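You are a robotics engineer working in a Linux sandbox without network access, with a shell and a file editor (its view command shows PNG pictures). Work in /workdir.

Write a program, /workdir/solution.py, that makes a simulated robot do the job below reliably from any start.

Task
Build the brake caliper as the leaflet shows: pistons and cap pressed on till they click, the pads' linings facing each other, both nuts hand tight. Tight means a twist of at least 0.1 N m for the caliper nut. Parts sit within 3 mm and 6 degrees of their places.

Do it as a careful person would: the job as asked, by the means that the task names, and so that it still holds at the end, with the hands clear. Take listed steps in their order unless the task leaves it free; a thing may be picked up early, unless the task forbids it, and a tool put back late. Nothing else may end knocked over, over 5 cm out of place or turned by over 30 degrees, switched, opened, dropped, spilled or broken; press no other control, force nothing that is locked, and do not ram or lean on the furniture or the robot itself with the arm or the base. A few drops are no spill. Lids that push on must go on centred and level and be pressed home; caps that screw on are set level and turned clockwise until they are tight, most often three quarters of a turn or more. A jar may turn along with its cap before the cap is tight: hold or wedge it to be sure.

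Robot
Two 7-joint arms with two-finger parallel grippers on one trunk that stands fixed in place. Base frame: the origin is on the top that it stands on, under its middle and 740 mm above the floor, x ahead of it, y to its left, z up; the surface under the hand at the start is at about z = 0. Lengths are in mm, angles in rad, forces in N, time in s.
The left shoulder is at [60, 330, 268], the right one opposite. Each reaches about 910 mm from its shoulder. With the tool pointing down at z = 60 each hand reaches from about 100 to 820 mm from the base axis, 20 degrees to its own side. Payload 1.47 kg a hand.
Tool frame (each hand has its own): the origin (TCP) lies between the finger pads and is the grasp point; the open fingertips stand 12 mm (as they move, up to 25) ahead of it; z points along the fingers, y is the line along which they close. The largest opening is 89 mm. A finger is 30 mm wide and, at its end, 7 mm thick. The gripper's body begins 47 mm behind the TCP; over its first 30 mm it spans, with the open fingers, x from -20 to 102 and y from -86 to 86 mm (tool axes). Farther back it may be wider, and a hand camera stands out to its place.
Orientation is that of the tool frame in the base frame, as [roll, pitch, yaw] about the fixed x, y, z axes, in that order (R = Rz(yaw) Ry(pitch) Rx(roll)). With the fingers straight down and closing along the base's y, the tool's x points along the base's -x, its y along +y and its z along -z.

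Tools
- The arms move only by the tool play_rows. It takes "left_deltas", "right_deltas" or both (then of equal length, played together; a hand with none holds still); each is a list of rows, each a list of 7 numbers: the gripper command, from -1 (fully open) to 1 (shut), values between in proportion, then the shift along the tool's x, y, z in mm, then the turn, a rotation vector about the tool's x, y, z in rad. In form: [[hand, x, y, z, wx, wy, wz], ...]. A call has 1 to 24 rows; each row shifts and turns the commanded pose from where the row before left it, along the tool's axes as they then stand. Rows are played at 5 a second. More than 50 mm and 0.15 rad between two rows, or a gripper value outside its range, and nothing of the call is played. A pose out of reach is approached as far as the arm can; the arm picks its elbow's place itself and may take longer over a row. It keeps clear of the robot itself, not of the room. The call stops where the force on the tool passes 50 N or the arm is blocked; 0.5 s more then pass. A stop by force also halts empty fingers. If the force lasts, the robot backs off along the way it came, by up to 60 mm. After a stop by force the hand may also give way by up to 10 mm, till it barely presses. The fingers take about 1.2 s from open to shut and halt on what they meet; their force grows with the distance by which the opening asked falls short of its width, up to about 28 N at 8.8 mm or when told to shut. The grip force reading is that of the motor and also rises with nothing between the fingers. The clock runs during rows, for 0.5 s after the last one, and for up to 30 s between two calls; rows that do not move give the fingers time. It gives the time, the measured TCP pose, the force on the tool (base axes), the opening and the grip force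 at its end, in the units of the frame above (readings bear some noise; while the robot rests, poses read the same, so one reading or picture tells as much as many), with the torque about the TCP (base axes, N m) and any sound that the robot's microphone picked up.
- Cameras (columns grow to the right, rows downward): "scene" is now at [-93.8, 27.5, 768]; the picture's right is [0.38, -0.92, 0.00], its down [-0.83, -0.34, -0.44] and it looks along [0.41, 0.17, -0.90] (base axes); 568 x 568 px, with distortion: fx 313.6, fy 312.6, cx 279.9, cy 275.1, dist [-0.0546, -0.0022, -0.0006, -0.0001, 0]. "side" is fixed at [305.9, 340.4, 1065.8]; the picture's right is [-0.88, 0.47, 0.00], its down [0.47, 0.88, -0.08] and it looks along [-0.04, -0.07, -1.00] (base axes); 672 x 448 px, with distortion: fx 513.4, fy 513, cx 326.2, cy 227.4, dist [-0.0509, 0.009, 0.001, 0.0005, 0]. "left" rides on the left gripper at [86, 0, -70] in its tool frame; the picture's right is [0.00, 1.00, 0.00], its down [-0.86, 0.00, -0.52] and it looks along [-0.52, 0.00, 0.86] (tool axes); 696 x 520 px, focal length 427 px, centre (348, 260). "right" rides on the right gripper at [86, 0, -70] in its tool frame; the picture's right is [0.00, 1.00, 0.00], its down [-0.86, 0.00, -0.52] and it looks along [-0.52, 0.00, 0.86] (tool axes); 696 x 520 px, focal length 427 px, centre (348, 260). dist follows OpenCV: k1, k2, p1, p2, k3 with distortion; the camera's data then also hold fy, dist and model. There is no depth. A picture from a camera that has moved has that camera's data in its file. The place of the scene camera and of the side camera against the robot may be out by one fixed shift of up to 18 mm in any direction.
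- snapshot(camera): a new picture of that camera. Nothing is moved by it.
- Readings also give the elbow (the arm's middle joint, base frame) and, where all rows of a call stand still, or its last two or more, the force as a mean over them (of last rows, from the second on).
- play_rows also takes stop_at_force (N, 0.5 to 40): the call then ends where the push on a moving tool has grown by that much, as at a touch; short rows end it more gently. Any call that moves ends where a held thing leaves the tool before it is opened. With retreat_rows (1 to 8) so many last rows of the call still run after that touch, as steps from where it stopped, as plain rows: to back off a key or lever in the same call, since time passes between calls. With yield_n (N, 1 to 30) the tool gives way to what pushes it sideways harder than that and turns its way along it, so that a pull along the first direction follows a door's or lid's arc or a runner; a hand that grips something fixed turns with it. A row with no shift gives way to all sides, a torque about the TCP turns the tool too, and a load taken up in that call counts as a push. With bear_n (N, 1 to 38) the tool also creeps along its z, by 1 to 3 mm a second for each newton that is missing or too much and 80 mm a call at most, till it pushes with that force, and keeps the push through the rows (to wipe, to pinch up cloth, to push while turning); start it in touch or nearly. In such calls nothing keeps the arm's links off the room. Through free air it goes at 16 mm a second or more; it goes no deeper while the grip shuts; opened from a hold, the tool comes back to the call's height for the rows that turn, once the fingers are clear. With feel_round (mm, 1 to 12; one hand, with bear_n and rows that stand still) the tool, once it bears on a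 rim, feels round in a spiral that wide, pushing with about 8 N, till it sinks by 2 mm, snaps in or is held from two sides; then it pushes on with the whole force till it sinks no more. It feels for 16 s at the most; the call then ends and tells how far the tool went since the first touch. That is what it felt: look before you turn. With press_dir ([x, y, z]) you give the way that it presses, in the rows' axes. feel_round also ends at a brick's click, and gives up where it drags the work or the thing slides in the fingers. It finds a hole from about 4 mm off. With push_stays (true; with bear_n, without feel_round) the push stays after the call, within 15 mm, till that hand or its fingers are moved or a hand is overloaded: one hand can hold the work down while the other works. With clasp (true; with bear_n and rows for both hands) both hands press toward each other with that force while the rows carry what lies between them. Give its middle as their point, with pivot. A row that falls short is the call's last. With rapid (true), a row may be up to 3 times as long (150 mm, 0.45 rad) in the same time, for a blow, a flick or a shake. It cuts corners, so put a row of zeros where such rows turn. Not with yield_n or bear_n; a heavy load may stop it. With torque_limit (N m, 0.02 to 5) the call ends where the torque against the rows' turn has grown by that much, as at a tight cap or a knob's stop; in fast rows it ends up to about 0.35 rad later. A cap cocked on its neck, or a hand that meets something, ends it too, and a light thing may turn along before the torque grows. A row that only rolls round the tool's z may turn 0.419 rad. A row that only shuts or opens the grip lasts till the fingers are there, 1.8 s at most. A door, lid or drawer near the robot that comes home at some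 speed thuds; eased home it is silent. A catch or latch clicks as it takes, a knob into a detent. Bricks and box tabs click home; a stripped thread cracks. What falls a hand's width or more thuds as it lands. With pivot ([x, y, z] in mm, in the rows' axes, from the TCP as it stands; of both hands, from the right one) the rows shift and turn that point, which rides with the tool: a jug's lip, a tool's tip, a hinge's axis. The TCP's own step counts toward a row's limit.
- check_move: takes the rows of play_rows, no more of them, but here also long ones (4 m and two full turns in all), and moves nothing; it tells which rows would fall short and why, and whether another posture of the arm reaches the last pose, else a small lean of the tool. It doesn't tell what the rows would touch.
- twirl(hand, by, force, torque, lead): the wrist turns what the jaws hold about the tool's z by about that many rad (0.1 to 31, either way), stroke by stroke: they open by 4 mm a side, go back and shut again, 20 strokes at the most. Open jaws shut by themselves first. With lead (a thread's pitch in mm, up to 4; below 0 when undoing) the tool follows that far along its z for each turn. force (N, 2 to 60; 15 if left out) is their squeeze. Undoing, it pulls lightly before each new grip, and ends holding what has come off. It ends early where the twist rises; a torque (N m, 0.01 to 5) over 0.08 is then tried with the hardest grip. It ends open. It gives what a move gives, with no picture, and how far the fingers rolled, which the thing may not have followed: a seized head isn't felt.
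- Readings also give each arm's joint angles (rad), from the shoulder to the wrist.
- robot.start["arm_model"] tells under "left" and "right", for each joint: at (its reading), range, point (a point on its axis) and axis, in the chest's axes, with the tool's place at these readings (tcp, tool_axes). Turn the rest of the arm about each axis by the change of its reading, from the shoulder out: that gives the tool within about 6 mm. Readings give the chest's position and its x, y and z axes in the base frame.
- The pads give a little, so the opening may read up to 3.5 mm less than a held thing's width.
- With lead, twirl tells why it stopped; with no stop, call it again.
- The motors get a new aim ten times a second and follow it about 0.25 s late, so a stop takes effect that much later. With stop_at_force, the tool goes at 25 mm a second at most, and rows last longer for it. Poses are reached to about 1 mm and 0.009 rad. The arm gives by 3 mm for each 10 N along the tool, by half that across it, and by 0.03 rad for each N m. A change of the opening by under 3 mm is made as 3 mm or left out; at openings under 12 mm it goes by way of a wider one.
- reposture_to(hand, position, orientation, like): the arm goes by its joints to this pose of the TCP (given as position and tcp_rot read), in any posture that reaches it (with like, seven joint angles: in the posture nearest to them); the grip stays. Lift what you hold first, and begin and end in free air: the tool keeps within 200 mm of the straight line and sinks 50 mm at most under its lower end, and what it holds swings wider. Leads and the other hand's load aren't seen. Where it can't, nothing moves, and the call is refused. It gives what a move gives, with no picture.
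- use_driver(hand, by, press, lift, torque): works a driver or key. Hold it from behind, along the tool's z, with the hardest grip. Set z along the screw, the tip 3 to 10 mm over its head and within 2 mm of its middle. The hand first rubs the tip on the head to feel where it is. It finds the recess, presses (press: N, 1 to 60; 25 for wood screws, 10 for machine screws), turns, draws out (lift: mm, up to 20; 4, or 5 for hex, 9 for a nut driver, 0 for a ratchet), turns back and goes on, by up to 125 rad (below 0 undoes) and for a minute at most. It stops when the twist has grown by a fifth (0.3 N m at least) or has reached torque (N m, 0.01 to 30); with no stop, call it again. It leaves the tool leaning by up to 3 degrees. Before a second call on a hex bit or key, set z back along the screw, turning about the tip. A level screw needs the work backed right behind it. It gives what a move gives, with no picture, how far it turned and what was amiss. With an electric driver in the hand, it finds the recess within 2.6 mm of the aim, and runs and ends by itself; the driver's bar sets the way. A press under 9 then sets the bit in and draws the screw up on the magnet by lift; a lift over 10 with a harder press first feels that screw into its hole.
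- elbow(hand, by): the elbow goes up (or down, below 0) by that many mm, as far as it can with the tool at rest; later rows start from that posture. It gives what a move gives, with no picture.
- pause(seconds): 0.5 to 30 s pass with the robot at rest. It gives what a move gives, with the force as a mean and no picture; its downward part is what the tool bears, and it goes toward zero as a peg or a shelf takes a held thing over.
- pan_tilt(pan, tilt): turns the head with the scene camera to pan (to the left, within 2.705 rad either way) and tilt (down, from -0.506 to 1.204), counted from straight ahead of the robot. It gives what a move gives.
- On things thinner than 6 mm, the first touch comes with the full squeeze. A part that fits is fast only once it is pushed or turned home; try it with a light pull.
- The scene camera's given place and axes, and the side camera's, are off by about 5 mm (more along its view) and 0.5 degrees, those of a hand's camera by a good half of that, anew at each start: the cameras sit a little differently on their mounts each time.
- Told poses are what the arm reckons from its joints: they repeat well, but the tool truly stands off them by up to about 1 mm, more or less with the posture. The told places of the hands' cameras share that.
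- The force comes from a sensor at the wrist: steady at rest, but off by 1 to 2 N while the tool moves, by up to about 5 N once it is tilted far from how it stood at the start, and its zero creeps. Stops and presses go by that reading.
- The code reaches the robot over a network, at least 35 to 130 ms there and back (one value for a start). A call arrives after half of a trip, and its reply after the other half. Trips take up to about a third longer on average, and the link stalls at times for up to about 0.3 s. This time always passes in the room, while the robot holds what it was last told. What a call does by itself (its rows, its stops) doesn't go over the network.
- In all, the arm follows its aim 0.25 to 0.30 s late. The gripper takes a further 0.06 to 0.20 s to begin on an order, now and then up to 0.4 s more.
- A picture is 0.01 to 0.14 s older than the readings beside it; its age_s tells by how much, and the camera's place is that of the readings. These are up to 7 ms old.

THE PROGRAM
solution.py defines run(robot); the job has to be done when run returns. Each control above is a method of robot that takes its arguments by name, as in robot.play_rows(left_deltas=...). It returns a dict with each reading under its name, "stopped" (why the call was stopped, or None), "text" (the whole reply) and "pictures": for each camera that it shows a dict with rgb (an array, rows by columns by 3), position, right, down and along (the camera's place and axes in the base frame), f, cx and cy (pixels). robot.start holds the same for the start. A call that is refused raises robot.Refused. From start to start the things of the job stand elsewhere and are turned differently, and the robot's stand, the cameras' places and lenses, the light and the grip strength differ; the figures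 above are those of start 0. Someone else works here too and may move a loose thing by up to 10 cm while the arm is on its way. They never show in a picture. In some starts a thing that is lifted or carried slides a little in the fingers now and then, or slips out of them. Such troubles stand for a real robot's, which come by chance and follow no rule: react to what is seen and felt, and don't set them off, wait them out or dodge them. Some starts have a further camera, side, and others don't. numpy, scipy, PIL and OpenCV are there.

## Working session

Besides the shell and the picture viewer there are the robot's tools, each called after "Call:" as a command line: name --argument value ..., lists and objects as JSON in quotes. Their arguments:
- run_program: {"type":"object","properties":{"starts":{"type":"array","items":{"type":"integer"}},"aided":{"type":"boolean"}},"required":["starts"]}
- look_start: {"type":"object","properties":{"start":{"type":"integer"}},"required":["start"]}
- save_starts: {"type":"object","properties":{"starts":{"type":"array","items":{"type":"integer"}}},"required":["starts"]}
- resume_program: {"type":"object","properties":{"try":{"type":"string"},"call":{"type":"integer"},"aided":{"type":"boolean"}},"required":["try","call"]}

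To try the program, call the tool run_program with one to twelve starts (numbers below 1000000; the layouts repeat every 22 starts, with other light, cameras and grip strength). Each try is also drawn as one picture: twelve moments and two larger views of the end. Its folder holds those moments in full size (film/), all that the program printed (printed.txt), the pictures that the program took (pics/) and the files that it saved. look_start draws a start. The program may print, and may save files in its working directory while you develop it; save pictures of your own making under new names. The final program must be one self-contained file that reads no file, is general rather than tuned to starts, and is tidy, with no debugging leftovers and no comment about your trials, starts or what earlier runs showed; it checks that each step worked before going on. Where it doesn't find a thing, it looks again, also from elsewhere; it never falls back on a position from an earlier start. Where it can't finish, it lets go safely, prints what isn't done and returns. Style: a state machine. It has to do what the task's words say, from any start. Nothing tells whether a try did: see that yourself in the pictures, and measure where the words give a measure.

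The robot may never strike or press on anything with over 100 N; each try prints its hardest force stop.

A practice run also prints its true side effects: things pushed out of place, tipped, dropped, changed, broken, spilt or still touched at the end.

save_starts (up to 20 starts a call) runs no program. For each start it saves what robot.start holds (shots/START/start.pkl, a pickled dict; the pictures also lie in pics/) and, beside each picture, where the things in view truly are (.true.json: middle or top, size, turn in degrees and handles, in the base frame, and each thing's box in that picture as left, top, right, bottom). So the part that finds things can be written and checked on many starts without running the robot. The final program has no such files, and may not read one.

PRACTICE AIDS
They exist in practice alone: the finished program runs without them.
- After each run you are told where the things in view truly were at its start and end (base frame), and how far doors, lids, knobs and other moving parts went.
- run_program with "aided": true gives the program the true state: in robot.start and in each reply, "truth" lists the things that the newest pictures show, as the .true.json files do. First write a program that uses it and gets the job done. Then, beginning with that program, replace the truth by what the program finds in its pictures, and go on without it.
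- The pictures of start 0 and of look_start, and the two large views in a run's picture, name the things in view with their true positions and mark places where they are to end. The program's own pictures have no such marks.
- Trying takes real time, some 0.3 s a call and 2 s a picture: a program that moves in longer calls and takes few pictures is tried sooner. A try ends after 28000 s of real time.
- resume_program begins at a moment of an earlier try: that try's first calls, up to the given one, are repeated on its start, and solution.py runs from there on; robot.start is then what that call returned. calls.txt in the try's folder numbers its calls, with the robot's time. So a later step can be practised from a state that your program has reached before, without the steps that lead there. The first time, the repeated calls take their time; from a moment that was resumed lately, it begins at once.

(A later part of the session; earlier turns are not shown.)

```bash
cd /workdir && wc -l dev/src/*.py dev/*.py && cat dev/build.sh && cat dev/src/a_geom.py dev/src/b_shapes.py
```

```text
  194 dev/src/a_geom.py
  131 dev/src/b_shapes.py
  186 dev/src/c_vision.py
  139 dev/src/e_kin.py
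   40 dev/src/f_camera.py
  213 dev/src/g_arm.py
  115 dev/src/h_find.py
  164 dev/src/j_plan.py
  261 dev/src/k_job.py
   17 dev/armover.py
   47 dev/ba.py
   28 dev/carve.py
   49 dev/common.py
   57 dev/dbg.py
   14 dev/exp_survey.py
   32 dev/geo_body.py
   35 dev/geo_fing.py
   53 dev/geo_parts.py
   39 dev/joint.py
   56 dev/lib0.py
   21 dev/mont.py
   25 dev/t_survey.py
 1916 total
#!/bin/bash
# build.sh [extra files...] : solution.py = src + extras
cd /workdir; cat dev/src/*.py "$@" > solution.py; python3 -c "import ast;ast.parse(open('solution.py').read())"; wc -l solution.py
import itertools
from dataclasses import dataclass, field

import cv2
import numpy as np
from scipy.spatial import ConvexHull
from scipy.spatial.transform import Rotation

# --------------------------------------------------------------------------- geometry

X, Y, Z = np.eye(3)
PI = np.pi


def frame(rotation=None, position=(0, 0, 0)):
    pose = np.eye(4)
    if rotation is not None:
        pose[:3, :3] = rotation
    pose[:3, 3] = position
    return pose


def shift(x=0.0, y=0.0, z=0.0):
    return frame(position=(x, y, z))


def turn(vector):
    return frame(cv2.Rodrigues(np.asarray(vector, float))[0])


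def rotvec(pose):
    return Rotation.from_matrix(pose[..., :3, :3]).as_rotvec()


def inverse(pose):
    return frame(pose[:3, :3].T, -pose[:3, :3].T @ pose[:3, 3])


def apply(pose, points):
    return np.asarray(points, float) @ pose[:3, :3].T + pose[:3, 3]


def nudged(pose, step):
    """The pose shifted by step[:3] and turned about its origin by step[3:], in its parent's axes."""
    return frame(turn(step[3:])[:3, :3] @ pose[:3, :3], pose[:3, 3] + step[:3])


def difference(pose, reference):
    """The step that nudges the reference onto the pose."""
    return np.r_[pose[:3, 3] - reference[:3, 3], rotvec(pose[:3, :3] @ reference[:3, :3].T)]


def norm(vectors):
    return np.sqrt(np.einsum("...i,...i", vectors, vectors))


def unit(vectors):
    vectors = np.asarray(vectors, float)
    return vectors / np.maximum(norm(vectors), 1e-9)[..., None]


def angle_between(a, b):
    return float(np.arctan2(norm(np.cross(a, b)), np.dot(a, b)))


def aligning(a, b):
    """The smallest turn that takes direction a to direction b."""
    axis = np.cross(a, b)
    if norm(axis) < 1e-9:
        axis = np.cross(a, X if abs(a[0]) < 0.9 else Y)
    return turn(unit(axis) * angle_between(a, b))


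def heading(vector):
    return float(np.arctan2(vector[1], vector[0]))


def circle(radius, centre=(0, 0), corners=48):
    angles = np.arange(corners) * 2 * PI / corners
    return np.c_[np.cos(angles), np.sin(angles)] * radius + centre


def hull(*point_sets):
    points = np.vstack(point_sets).astype(float)
    return points[ConvexHull(points).vertices]


def rectangle(x0, x1, y0, y1, rounding=0.0):
    corners = itertools.product((x0 + rounding, x1 - rounding), (y0 + rounding, y1 - rounding))
    return hull(*[circle(rounding, corner, 24) for corner in corners])


class Layer:
    """A convex outline with round holes, drawn out from z0 to z1.

    `edges` names what shows in a picture: t(op rim), b(ottom rim), s(ides).
    """

    CELL = 0.25
    BORDER = 12.0

    def __init__(self, outline, z0, z1, holes=(), edges="tbs"):
        self.outline, self.z0, self.z1, self.holes, self.edges = outline, z0, z1, holes, edges
        self.corners = np.vstack([np.c_[outline, np.full(len(outline), z)] for z in (z0, z1)])
        self.cell = max(self.CELL, np.ptp(outline, axis=0).max() / 600)
        self.corner = outline.min(0) - self.BORDER
        columns, rows = np.ceil((outline.max(0) + self.BORDER - self.corner) / self.cell).astype(int)
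        mask = np.zeros((rows, columns), np.uint8)
        for contour, value in [(outline, 1)] + [(hole, 0) for hole in holes]:
            cv2.fillPoly(mask, [np.round((contour - self.corner) / self.cell * 16).astype(np.int32)], value, shift=4)
        outside, inside = (cv2.distanceTransform(m, cv2.DIST_L2, 5) for m in (1 - mask, mask))
        self.map = (outside - inside) * self.cell

    def across(self, points):
        cells = (points[..., :2] - self.corner) / self.cell
        kept = np.clip(cells, 0, np.array(self.map.shape[::-1]) - 1)
        index = (kept + 0.5).astype(int)
        return self.map[index[..., 1], index[..., 0]] + norm(cells - kept) * self.cell

    def distance(self, points):
        across = self.across(points)
        along = np.maximum(self.z0 - points[..., 2], points[..., 2] - self.z1)
        return np.where((across > 0) & (along > 0), np.hypot(across, along), np.maximum(across, along))

    def edge_samples(self, spacing):
        """Rows of point, tangent and the normals of the two faces that meet there."""
        rows = []
        for contour in [self.outline] + [hole[::-1] for hole in self.holes]:
            sides = np.roll(contour, -1, 0) - contour
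            tangents = np.c_[unit(sides), np.zeros(len(sides))]
            normals = np.cross(tangents, Z)
            ends = np.cumsum(norm(sides))
            count = max(16, int(ends[-1] / spacing))
            for at in (np.arange(count) + 0.5) * ends[-1] / count:
                i = np.searchsorted(ends, at)
                point = contour[i] + sides[i] - tangents[i, :2] * (ends[i] - at)
                for letter, z, face in (("t", self.z1, Z), ("b", self.z0, -Z)):
                    if letter in self.edges:
                        rows.append([[*point, z], tangents[i], normals[i], face])
            if contour is self.outline and "s" in self.edges:
                count = int((self.z1 - self.z0) / spacing)
                for i, k in itertools.product(range(len(contour)), range(count)):
                    z = self.z0 + (k + 0.5) * (self.z1 - self.z0) / count
                    rows.append([[*contour[i], z], Z, normals[i], normals[i - 1]])
        return np.array(rows).reshape(-1, 4, 3)


class Shape:
    """A solid made of layers; `lines` are layers whose rims show as thin bright lines on it."""

    RAY_STEPS = np.array([0.8, 1.5, 2.5, 4, 6, 8.5, 11.5, 15, 19, 24, 30, 37, 45, 55, 70])

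    def __init__(self, layers, spacing=2.0, lines=()):
        self.layers = layers
        corners = np.vstack([layer.corners for layer in layers])
        self.corners = corners[ConvexHull(corners).vertices]
        self.centre = (corners.min(0) + corners.max(0)) / 2
        self.radius = norm(corners - self.centre).max()
        self.cell = max(0.3, self.radius / 170)
        self.grid_corner = corners.min(0) - self.cell
        xs, ys, zs = (np.arange(low, high + 2 * self.cell, self.cell) for low, high in zip(self.grid_corner, corners.max(0)))
        self.solid = np.zeros((len(xs), len(ys), len(zs)), bool)
        for layer in layers:
            inside = layer.across(np.dstack(np.meshgrid(xs, ys, indexing="ij"))) < -0.8 * self.cell
            self.solid[:, :, (zs > layer.z0 + 0.6 * self.cell) & (zs < layer.z1 - 0.6 * self.cell)] |= inside[..., None]
        samples = [layer.edge_samples(spacing) for layer in [*layers, *lines]]
        self.is_line = np.concatenate([np.full(len(rows), i >= len(layers)) for i, rows in enumerate(samples)])
        self.points, self.tangents, self.face_a, self.face_b = np.vstack(samples).transpose(1, 0, 2)
        self.is_crease = (self.face_a * self.face_b).sum(1) < 0.7
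        beside = 0.7 * (self.face_a - self.face_b)
        self.keep(self.is_line | (np.minimum(*(self.distance(self.points + k * beside) for k in (1, -1))) > -0.4))

    def keep(self, chosen):
        for name in ("points", "tangents", "face_a", "face_b", "is_line", "is_crease"):
            setattr(self, name, getattr(self, name)[chosen])

    def distance(self, points):
        return np.min([layer.distance(points) for layer in self.layers], axis=0)

    def hides(self, points, eye):
        """Which points lie behind the solid as seen from the eye (all in its own frame)."""
        along = points[:, None] + unit(eye - points)[:, None] * self.RAY_STEPS[:, None]
        cells = np.clip((along - self.grid_corner) / self.cell + 0.5, 0, np.array(self.solid.shape) - 1).astype(int)
        return self.solid[cells[..., 0], cells[..., 1], cells[..., 2]].any(1)

    def visible(self, eye, outline_only=False):
        """Indices of the edge samples that show from the eye."""
        sight = eye - self.points
        front_a, front_b = (sight * self.face_a).sum(1) > 0, (sight * self.face_b).sum(1) > 0
        shown = front_a != front_b
        if not outline_only:
            shown |= self.is_crease & front_a
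        index = np.flatnonzero(shown)
        return index[~self.hides(self.points[index], eye)]


# --------------------------------------------------------------------------- what the things look like

SIDES = (1, -1)
BOARD_TOP, DECK, TOWER_TOP, STUD_TOP = 9.0, 56.0, 84.0, 120.0
BORES = [(18.5 * side, -6.0) for side in SIDES]
PIN_HOLES = [(26.0 * side, 20.5) for side in SIDES]
STUDS = [(57.0 * side, 0.0) for side in SIDES]
EARS = [(26.0 * side, 18.5) for side in SIDES]
CASTING = hull(rectangle(-40, 40, -28, 28), *[circle(16, stud) for stud in STUDS])


def body_shape():
    deck = hull(rectangle(-40, 40, -28, 28), rectangle(-42.5, 42.5, -26.7, 26.7))
    layers = [Layer(rectangle(-85, 85, -55, 55), 0, 13, edges="t"), Layer(CASTING, 27.5, DECK - 5, edges="b"),
              Layer(deck, DECK - 5, DECK, [circle(3.7, hole) for hole in PIN_HOLES], "t")]
    for side, stud in zip(SIDES, STUDS):
        tower = hull(circle(16, stud), [(42.5 * side, 26.7), (42.5 * side, -26.7)])
        layers += [Layer(tower, DECK - 5, TOWER_TOP, edges="t"),
                   Layer(circle(3.8, stud), TOWER_TOP, STUD_TOP - 1, edges="s"),
                   Layer(circle(3.0, stud), STUD_TOP - 1, STUD_TOP, edges="t")]
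    return Shape(layers, 2.0, [Layer(circle(17, bore), DECK, DECK, edges="t") for bore in BORES])


BODY_SHAPE = body_shape()
HALF_SHAPE = Shape([Layer(CASTING, 0, 22, [circle(4.5, stud) for stud in STUDS], "tb"),
                    *[Layer(circle(13.3, (19.2 * side, 0)), 22, 24.5, edges="t") for side in SIDES],
                    Layer(circle(5, corners=6), 22, 27, edges="t"), Layer(circle(2.5), 27, 36, edges="ts")])
PAD_SHAPE = Shape([Layer(rectangle(-38, 38, -25.7, 11.2, 4.2), 0, 4, edges="tb"),
                   Layer(rectangle(-36, 36, -24, 9.5, 3), 4, 9, edges="t"),
                   *[Layer(hull(circle(7.85, ear), circle(7.85, (ear[0], 8))), 0, 4, [circle(4.25, ear)], "tb")
                     for ear in EARS]], 1.5)
PISTON_SHAPE = Shape([Layer(circle(16), 0, 4, edges="bs"), Layer(circle(16), 4, 21.4, [circle(12.4)], "s"),
                      Layer(circle(15.6), 21.4, 22, [circle(12.4)], "t")], 1.5)
PIN_SHAPE = Shape([Layer(circle(1.95), 0, 1.5, edges="b"), Layer(circle(3.4), 1.5, 43.5),
                   Layer(circle(1.95), 43.5, 45, edges="t")], 1.2)
NUT_SHAPE = Shape([Layer(circle(8.5), 0, 1.2, [circle(4.3)], "tb"),
                   Layer(circle(7.5, corners=6), 1.2, 12, [circle(4.3)], "ts")], 1.0)
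CAP_SHAPE = Shape([Layer(circle(6.1), 0, 11.5), Layer(circle(5), 11.5, 13, edges="t")], 1.0)

SOCKETS = [(45, -50), (85, -50)]
PAD_BOARD_SHAPE = Shape([Layer(rectangle(-115, 115, -90, 90), 0, BOARD_TOP, edges="t"),
                         *[Layer(rectangle(x - 3, x + 3, 18, 62), 8, 18, edges="") for x in (-70, -40, 40, 70)],
                         *[Layer(circle(20.5, (x, -50)), 8, 12, [circle(17, (x, -50))], "") for x in (-75, -12)],
                         *[Layer(circle(9, at), 8, 23, [circle(4, at)], "t") for at in SOCKETS]], 4.0)
PARTS_BOARD_SHAPE = Shape([Layer(rectangle(-95, 95, -90, 90), 0, BOARD_TOP, edges="t"),
                           *[Layer(rectangle(x - 4, x + 4, 15, 65), 8, 18, edges="t") for x in (-30, 30)],
                           *[Layer(circle(3.3, (x, -50)), 8, 16, edges="") for x in (-55, 0, 55)]], 4.0)
LEAFLET_SHAPE = Shape([Layer(hull([(-96, 0), (96, 0), (0, 265)]), -210, 210)], 10.0)


def resting(shape, pose):
    """The pose raised or lowered till the shape just touches the plane z = 0."""
    return shift(z=-apply(pose, shape.corners)[:, 2].min()) @ pose


def rests(shape, tilt=0, headings=(0,), spins=(0,)):
    """Ways to lie on the table with the given tilt of the shape's z; the angles are in degrees."""
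    return [resting(shape, turn(Z * a) @ turn(Y * b) @ turn(Z * c))
            for a, b, c in np.radians(list(itertools.product(headings, [tilt], spins)))]


def tinted(lowest_hue, highest_hue, saturation):
    """A test for colours between red (hue 0) and yellow (hue 1)."""
    def test(colours, _):
        red, green, blue = np.moveaxis(colours, -1, 0)
        hue = (green - blue) / np.maximum(red - blue, 1)
        return (hue > lowest_hue) & (hue < highest_hue) & (red - blue > saturation * red + 3)
    return test


def black(colours, surroundings):
    return colours.max(-1) < 0.7 * np.percentile(surroundings.max(-1), 70)


def standing_out(colours, surroundings):
    unlike = norm(np.log(colours + 15)[:, None] - np.log(surroundings + 15))
    return (np.percentile(unlike, 20, axis=1) > 0.15) & ~ORANGE(colours, None)


def any_colour(colours, _):
    return np.ones(len(colours), bool)


@dataclass(eq=False)
class Kind:
    """A sort of thing; `upright` and `fallen` are the ways it may lie, `wobble` how far it may tilt from them."""

    name: str
    shape: Shape
    colour: callable
    wobble: float
    upright: list
    fallen: list = field(default_factory=list)


RED, ORANGE = tinted(-0.4, 0.2, 0.2), tinted(0.12, 0.5, 0.6)
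FINELY, COARSELY = range(0, 180, 5), range(0, 360, 20)
LEAFLET = Kind("leaflet", LEAFLET_SHAPE, any_colour, 0.001, rests(LEAFLET_SHAPE, 90, range(50, 131, 3), [90]))
PAD_BOARD = Kind("pad board", PAD_BOARD_SHAPE, any_colour, 0.001, rests(PAD_BOARD_SHAPE, 0, FINELY))
PARTS_BOARD = Kind("parts board", PARTS_BOARD_SHAPE, any_colour, 0.001, rests(PARTS_BOARD_SHAPE, 0, FINELY))
BODY = Kind("caliper body", BODY_SHAPE, any_colour, 0.001, rests(BODY_SHAPE, 0, FINELY))
HALF = Kind("outer half", HALF_SHAPE, RED, 0.2, rests(HALF_SHAPE, 0, FINELY))
PAD = Kind("pad", PAD_SHAPE, any_colour, 0.1, [pose for tilt in (0, 180) for pose in rests(PAD_SHAPE, tilt, range(0, 360, 6))])
PISTON = Kind("piston", PISTON_SHAPE, any_colour, 0.05, rests(PISTON_SHAPE), rests(PISTON_SHAPE, 90, range(0, 360, 10)))
PIN = Kind("pin", PIN_SHAPE, any_colour, 0.05, [], rests(PIN_SHAPE, 90, FINELY))
NUT = Kind("nut", NUT_SHAPE, standing_out, 0.15, rests(NUT_SHAPE, 0, range(0, 60, 15)),
           rests(NUT_SHAPE, 37, COARSELY, (0, 30)) + rests(NUT_SHAPE, 98, COARSELY, (0, 30)))
CAP = Kind("cap", CAP_SHAPE, black, 0.05, rests(CAP_SHAPE), rests(CAP_SHAPE, 90, COARSELY))


@dataclass(eq=False)
class Thing:
    kind: Kind
    pose: np.ndarray
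    score: float = 0.0

    @property
    def shape(self):
        return self.kind.shape

    @property
    def centre(self):
        return apply(self.pose, self.shape.centre)

    def distance(self, points):
        return self.shape.distance(apply(inverse(self.pose), points))

    def hides(self, points, eye):
        return self.shape.hides(*(apply(inverse(self.pose), p) for p in (points, eye)))
```

```bash
cd /workdir && cat dev/src/c_vision.py dev/src/h_find.py
```

```text
# --------------------------------------------------------------------------- pictures

class View:
    """A picture with its camera; `blind` marks the pixels that are left out."""

    def __init__(self, picture, pose):
        self.picture, self.rgb, self.pose = picture, picture["rgb"], pose
        self.focal = np.array([picture["f"], picture.get("fy", picture["f"])])
        self.middle = np.array([picture["cx"], picture["cy"]]) - 0.5
        self.warp = picture.get("dist", (0, 0))[:2]
        self.size = np.array(self.rgb.shape[1::-1])
        self.blind = np.zeros(self.rgb.shape[:2], np.uint8)
        self.smooth = cv2.GaussianBlur(self.rgb.astype(np.float32), (0, 0), 0.7)
        self._directions = None

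    @property
    def eye(self):
        return self.pose[:3, 3]

    def project(self, points):
        local = (points - self.eye) @ self.pose[:3, :3]
        flat = local[..., :2] / np.maximum(local[..., 2:], 1.0)
        square = np.minimum((flat ** 2).sum(-1, keepdims=True), 3.0)
        return flat * (1 + self.warp[0] * square + self.warp[1] * square ** 2) * self.focal + self.middle

    def on_plane(self, pixels, z):
        seen = flat = (np.asarray(pixels, float) - self.middle) / self.focal
        for _ in range(5):
            square = (flat ** 2).sum(-1, keepdims=True)
            flat = seen / (1 + self.warp[0] * square + self.warp[1] * square ** 2)
        rays = flat @ self.pose[:3, :2].T + self.pose[:3, 2]
        return self.eye + rays * (z - self.eye[2]) / np.minimum(rays[..., 2:], -0.05)

    def shows(self, pixels, border=3):
        inside = ((pixels > border) & (pixels < self.size - 1 - border)).all(-1)
        index = np.clip(pixels, 0, self.size - 1).astype(int)
        return inside & (self.blind[index[..., 1], index[..., 0]] == 0)

    def blank(self, points):
        """Leaves out the part of the picture that the points span."""
        pixels = np.clip(self.project(points), -3000, 3000).round().astype(np.int32)
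        cv2.fillConvexPoly(self.blind, cv2.convexHull(pixels), 1)

    def scale_at(self, point):
        """Pixels to the millimetre."""
        return self.focal[0] / max((point - self.eye) @ self.pose[:3, 2], 1.0)

    def from_above(self, low, high, scale):
        """The table between two corners as this camera would see it if it were turned to look straight down."""
        x, y = np.meshgrid(np.arange(low[0], high[0], 1 / scale), np.arange(high[1], low[1], -1 / scale))
        pixels = self.project(np.dstack([x, y, 0 * x]))
        blur = max(0.35 * self.scale_at([x.mean(), y.mean(), 0]) / scale, 0.1)
        picture = {"rgb": sample(cv2.GaussianBlur(self.rgb, (0, 0), blur), pixels), "f": scale * self.eye[2],
                   "cx": (self.eye[0] - low[0]) * scale + 0.5, "cy": (high[1] - self.eye[1]) * scale + 0.5}
        view = View(picture, shift(*self.eye) @ turn(PI * X))
        view.blind[~self.shows(pixels)] = 1
        return view

    @property
    def directions(self):
        """For each pixel the doubled angle of its edge's normal as a complex number, 0 where it is flat."""
        if self._directions is None:
            tone = np.log(self.smooth + 25)
            gx, gy = (cv2.Sobel(tone, cv2.CV_32F, dx, 1 - dx, scale=1 / 8) for dx in (1, 0))
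            power = (gx * gx + gy * gy).sum(2)
            floor = max(8 * np.median(power), 3e-4)
            self._directions = ((gx * gx - gy * gy).sum(2) + 2j * (gx * gy).sum(2)) / (power + floor)
            self._directions[self.blind > 0] = 0
        return self._directions


def sample(image, pixels):
    grid = np.asarray(pixels, np.float32).reshape(len(pixels), -1, 2)
    values = cv2.remap(image, grid, None, cv2.INTER_LINEAR, borderMode=cv2.BORDER_REPLICATE)
    return values.reshape(*np.shape(pixels)[:-1], -1)


def drawn_edges(view, shape, pose, others=(), outline_only=False):
    """The edge samples of a shape that a view should show: indices, pixels and normals in the picture."""
    index = shape.visible(apply(inverse(pose), view.eye), outline_only)
    for other in others:
        index = index[~other.hides(apply(pose, shape.points[index]), view.eye)]
    pixels = view.project(apply(pose, shape.points[index]))
    along = view.project(apply(pose, shape.points[index] + shape.tangents[index])) - pixels
    kept = norm(along) > 0.3 * view.scale_at(apply(pose, shape.centre))
    return index[kept], pixels[kept], unit(along[kept]) @ [[0, 1], [-1, 0]]


def measured_edges(view, shape, pose, reach, others=(), outline_only=False):
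    """Follows each drawn edge sample up to `reach` pixels to the edge in the picture.

    Gives the samples' points, the pixels found, the normals and how clear each edge is (0 to 1).
    """
    index, pixels, normals = drawn_edges(view, shape, pose, others, outline_only)
    kept = view.shows(pixels)
    index, pixels, normals = index[kept], pixels[kept], normals[kept]
    if len(index) == 0:
        return np.zeros((0, 3)), pixels, normals, np.zeros(0)
    offsets = np.arange(-np.ceil(reach) - 2, np.ceil(reach) + 2.1, 0.5)
    line = pixels[:, None] + normals[:, None] * offsets[:, None]
    sideways = (normals @ [[0, 1], [-1, 0]])[:, None]
    profile = np.mean([sample(view.smooth, line + sideways * k) for k in (-1, 0, 1)], axis=0)
    profile /= profile.mean(1, keepdims=True) + 25
    step = norm(profile[:, 4:-2] - profile[:, 2:-4])
    ridge = (profile[:, 3:-3] - np.maximum(profile[:, :-6], profile[:, 6:]))[..., 1:].sum(2)
    strength = np.where(shape.is_line[index, None], ridge, step)
    before, here, after = strength[:, :-2], strength[:, 1:-1], strength[:, 2:]
    offsets = offsets[4:-4]
    clarity = np.maximum(here, 0) / (np.maximum(here, 0) + 0.06) * ((here >= before) & (here > after))
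    best = np.arange(len(index)), (clarity * np.exp(-0.7 * (offsets / reach) ** 2)).argmax(1)
    fine = 0.25 * (after[best] - before[best]) / np.maximum(2 * here[best] - before[best] - after[best], 1e-6)
    found = pixels + normals * (offsets[best[1]] + np.clip(fine, -0.25, 0.25))[:, None]
    return shape.points[index], found, normals, clarity[best]


def fit(views, shape, pose, slack, reaches=(6, 4, 2.5, 1.5), others=(), outline_only=False):
    """Moves a pose till the shape's edges lie on those in the views.

    `slack` tells how far each of the six coordinates may be out.
    """
    start, stiffness = pose, 1 / np.square(slack)
    for reach in reaches:
        edges = [measured_edges(view, shape, pose, reach, others, outline_only) for view in views]
        for _ in range(4):
            matrix, pull = np.diag(stiffness), -stiffness * difference(pose, start)
            for view, (points, found, normals, clarity) in zip(views, edges):
                world = apply(pose, points)
                pixels = view.project(world)
                miss = ((found - pixels) * normals).sum(1)
                slope = np.stack([((view.project(world + 0.1 * axis) - pixels) * normals).sum(1) * 10
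                                  for axis in (X, Y, Z)], 1)
                jacobian = np.c_[slope, np.cross(world - pose[:3, 3], slope)]
                weight = clarity ** 2 / (1 + (miss / (0.4 * reach)) ** 2) ** 2
                matrix += (jacobian.T * weight) @ jacobian
                pull += (jacobian.T * weight) @ miss
            pose = nudged(pose, np.linalg.solve(matrix, pull))
    return pose


def balanced(normals):
    """Weights under which no single direction of edges outvotes the others."""
    sectors = (np.angle((normals @ [1, 1j]) ** 2) % (2 * PI) * 3 / PI).astype(int)
    weights = 1 / (np.bincount(sectors)[sectors] + 0.08 * len(normals))
    return weights / weights.sum()


def likeness(view, shape, pose, others=(), outline_only=False):
    """How well the picture's edges run along the shape's (1 at best), and what share of them is in view."""
    index, pixels, normals = drawn_edges(view, shape, pose, others, outline_only)
    kept = view.shows(pixels)
    if kept.sum() < 8:
        return 0.0, 0.0
    pixels, normals = pixels[kept], normals[kept]
    near = np.round(pixels[:, None] + normals[:, None] * np.array([[-0.8], [0], [0.8]])).astype(int)
    expected = (normals @ [1, -1j]) ** 2
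    agreement = (view.directions[near[..., 1], near[..., 0]] * expected[:, None]).real.max(1)
    return float(agreement @ balanced(normals)), kept.mean()


def slide(view, shape, pose, radius, others=(), outline_only=False):
    """Slides the shape's drawn edges up to `radius` pixels over the picture: the best score and its shift."""
    _, pixels, normals = drawn_edges(view, shape, pose, others, outline_only)
    if len(pixels) < 8:
        return 0.0, np.zeros(2)
    radius = int(radius)
    pixels = np.round(np.clip(pixels, -view.size, 2 * view.size)).astype(int)
    low, high = pixels.min(0), pixels.max(0) + 1
    pattern = np.zeros((high - low)[::-1], np.complex64)
    np.add.at(pattern, (pixels[:, 1] - low[1], pixels[:, 0] - low[0]), (normals @ [1, 1j]) ** 2 * balanced(normals))
    planes = [a.view(np.float32).reshape(*a.shape, 2) for a in (view.directions, pattern)]
    cut = np.float32([[1, 0, radius - low[0]], [0, 1, radius - low[1]]])
    window = cv2.warpAffine(planes[0], cut, tuple(high - low + 2 * radius), flags=cv2.INTER_NEAREST)
    _, score, _, where = cv2.minMaxLoc(cv2.matchTemplate(window, planes[1], cv2.TM_CCORR))
    return score, np.array(where, float) - radius


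def search(view, shape, poses, radius, others=()):
    """Slides each pose up to `radius` mm level with the table: (score, pose) pairs, the best first."""
    results = []
    for pose in poses:
        centre = apply(pose, shape.points.mean(0))
        score, offset = slide(view, shape, pose, radius * view.scale_at(centre), others)
        results.append((score, shift(*(view.on_plane(view.project(centre) + offset, centre[2]) - centre)) @ pose))
    return sorted(results, key=lambda result: -result[0])


# --------------------------------------------------------------------------- finding things

TABLE = np.array([(70, -540), (500, 620)], float)
MOUNTS = np.array([(60, 330), (60, -330), (0, 0)])
FINE = (4, 2.5, 1.5)


def slack_of(kind, height):
    return [10, 10, height, kind.wobble, kind.wobble, 0.2]


def along_sight(view, shape, pose, rise):
    """The pose raised without changing its place in the view."""
    sight = view.eye - apply(pose, shape.centre)
    return shift(*sight * rise / sight[2]) @ pose


def colour_share(view, thing):
    """What share of the thing's image has its colour."""
    middle = view.project(thing.centre)
    rim = hull(view.project(apply(thing.pose, thing.shape.corners))) - middle
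    inner, outer = (sample(view.smooth, np.vstack([middle + rim * k for k in sizes])) for sizes in ((0.25, 0.5, 0.75), (1.7, 2.2)))
    return thing.kind.colour(inner, outer).mean()


def rated(views, kind, pose, others=()):
    """The thing at that pose, with a score for how much the views look like it."""
    thing = Thing(kind, pose)
    scores, shares = np.array([likeness(view, kind.shape, pose, others) for view in views]).T
    if shares.max() > 0:
        scores *= [0.4 + 0.6 * colour_share(view, thing) if share else 0 for view, share in zip(views, shares)]
        thing.score = float(np.average(scores, weights=shares) * np.sqrt(shares.max()))
    return thing


def is_free(things, view, kind, point):
    """Whether a thing of the kind could lie at the point and be seen there."""
    if norm(MOUNTS - point[:2]).min() < 70:
        return False
    sight = point + unit(view.eye - point) * np.r_[0, Shape.RAY_STEPS][:, None]
    for thing in things:
        if thing.kind is PAD_BOARD and kind is not PARTS_BOARD:
            taken = norm(apply(inverse(thing.pose), point)[:2] - SOCKETS).min() < 13
        else:
            taken = thing.kind is not PARTS_BOARD and min(thing.distance(sight).min(), norm(thing.centre - point) - 8) < 5
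        if taken:
            return False
    return True


def sightings(view, kind, ways, room, things, area=TABLE):
    """Rough poses at which a view may show a thing of the kind that is none of the known things, the best first."""
    shape = kind.shape
    seen = view.on_plane(np.array([(0, 0), (1, 0), (0, 0.7), (1, 0.7), (0.5, 1)]) * view.size, 0)[:, :2]
    low, high = np.maximum(seen.min(0), area[0]), np.minimum(seen.max(0), area[1])
    if (high <= low).any():
        return []
    plan = view.from_above(low - 2 * shape.radius, high + 2 * shape.radius,
                           min(view.scale_at([*(low + high) / 2, 0]), 30 / shape.radius, 2.0))
    for thing in things:
        if thing.kind not in (PAD_BOARD, PARTS_BOARD, LEAFLET):
            for layer in thing.shape.layers:
                plan.blank(apply(thing.pose, layer.corners))
    tiles = np.ceil((high - low) / (0.35 * view.eye[2] * max(1, shape.radius / np.ptp(shape.corners[:, 2])))).astype(int)
    found = []
    for tile in np.ndindex(*tiles):
        place = low + (high - low) * np.add(tile, 0.5) / tiles
        poses = [shift(*place, room.floor(kind, place)) @ way for way in ways]
        found += search(plan, shape, poses, 0.55 * ((high - low) / tiles).max())[:12]
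    found.sort(key=lambda entry: -entry[0])
    return (pose for _, pose in found if is_free(things, view, kind, apply(pose, shape.centre)))


def recognised(view, kind, ways, room, things, area=TABLE, places=3):
    """The likeliest sightings in a view, fitted and rated."""
    groups = {}
    for pose in sightings(view, kind, ways, room, things, area):
        place = next((key for key in groups if norm(key - pose[:3, 3]) < kind.shape.radius), tuple(pose[:3, 3]))
        if place in groups or len(groups) < places:
            groups.setdefault(place, []).append(pose)
    found = []
    for pose in (pose for group in groups.values() for pose in group[:3]):
        rise = room.floor(kind, apply(pose, kind.shape.centre)) - apply(pose, kind.shape.corners)[:, 2].min()
        pose = along_sight(view, kind.shape, pose, rise)
        centre = apply(pose, kind.shape.centre)
        reach = max(4.0, kind.shape.radius * view.scale_at(centre) / 14)
        for start in (pose, shift(*centre) @ turn(PI * Z) @ shift(*-centre) @ pose):
            found.append(rated([view], kind, fit([view], kind.shape, start, slack_of(kind, 4 if kind is HALF else 0.1), (reach, 0.7 * reach, *FINE[1:]))))
    return sorted(found, key=lambda thing: -thing.score)


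def pinned_down(views, kind, poses, others=()):
    """The best that can be made of some rough poses with views from different sides."""
    found = []
    for view, pose in poses:
        heights = [along_sight(view, kind.shape, pose, rise) for rise in np.arange(-12, 12.5, 1.5)]
        pose = max(heights, key=lambda option: sum(likeness(v, kind.shape, option, others)[0] for v in views))
        found.append(rated(views, kind, fit(views, kind.shape, pose, slack_of(kind, 3), (6, *FINE), others), others))
    return max(found, key=lambda thing: thing.score, default=None)


def cloth_in(view):
    """A heap for the cloth that the scene camera shows, if there is any."""
    mask = cv2.morphologyEx(ORANGE(view.smooth, None).astype(np.uint8), cv2.MORPH_CLOSE, np.ones((3, 3)))
    mask = cv2.morphologyEx(mask, cv2.MORPH_OPEN, np.ones((9, 9)))
    heaps = []
    for contour in cv2.findContours(mask, cv2.RETR_EXTERNAL, cv2.CHAIN_APPROX_SIMPLE)[0]:
        outline = hull(view.on_plane(contour[:, 0], 15)[:, :2])
        middle = outline.mean(0)
        if ConvexHull(outline).volume > 15000 and middle[0] > 400 and np.ptp(outline, axis=0).max() < 600:
            layers = [Layer((outline - middle) * size, 0, top, edges="t") for size, top in ((0.85, 30), (0.65, 110))]
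            heaps.append(Thing(Kind("cloth", Shape(layers, 20), ORANGE, 0, []), shift(*middle)))
    return heaps
```

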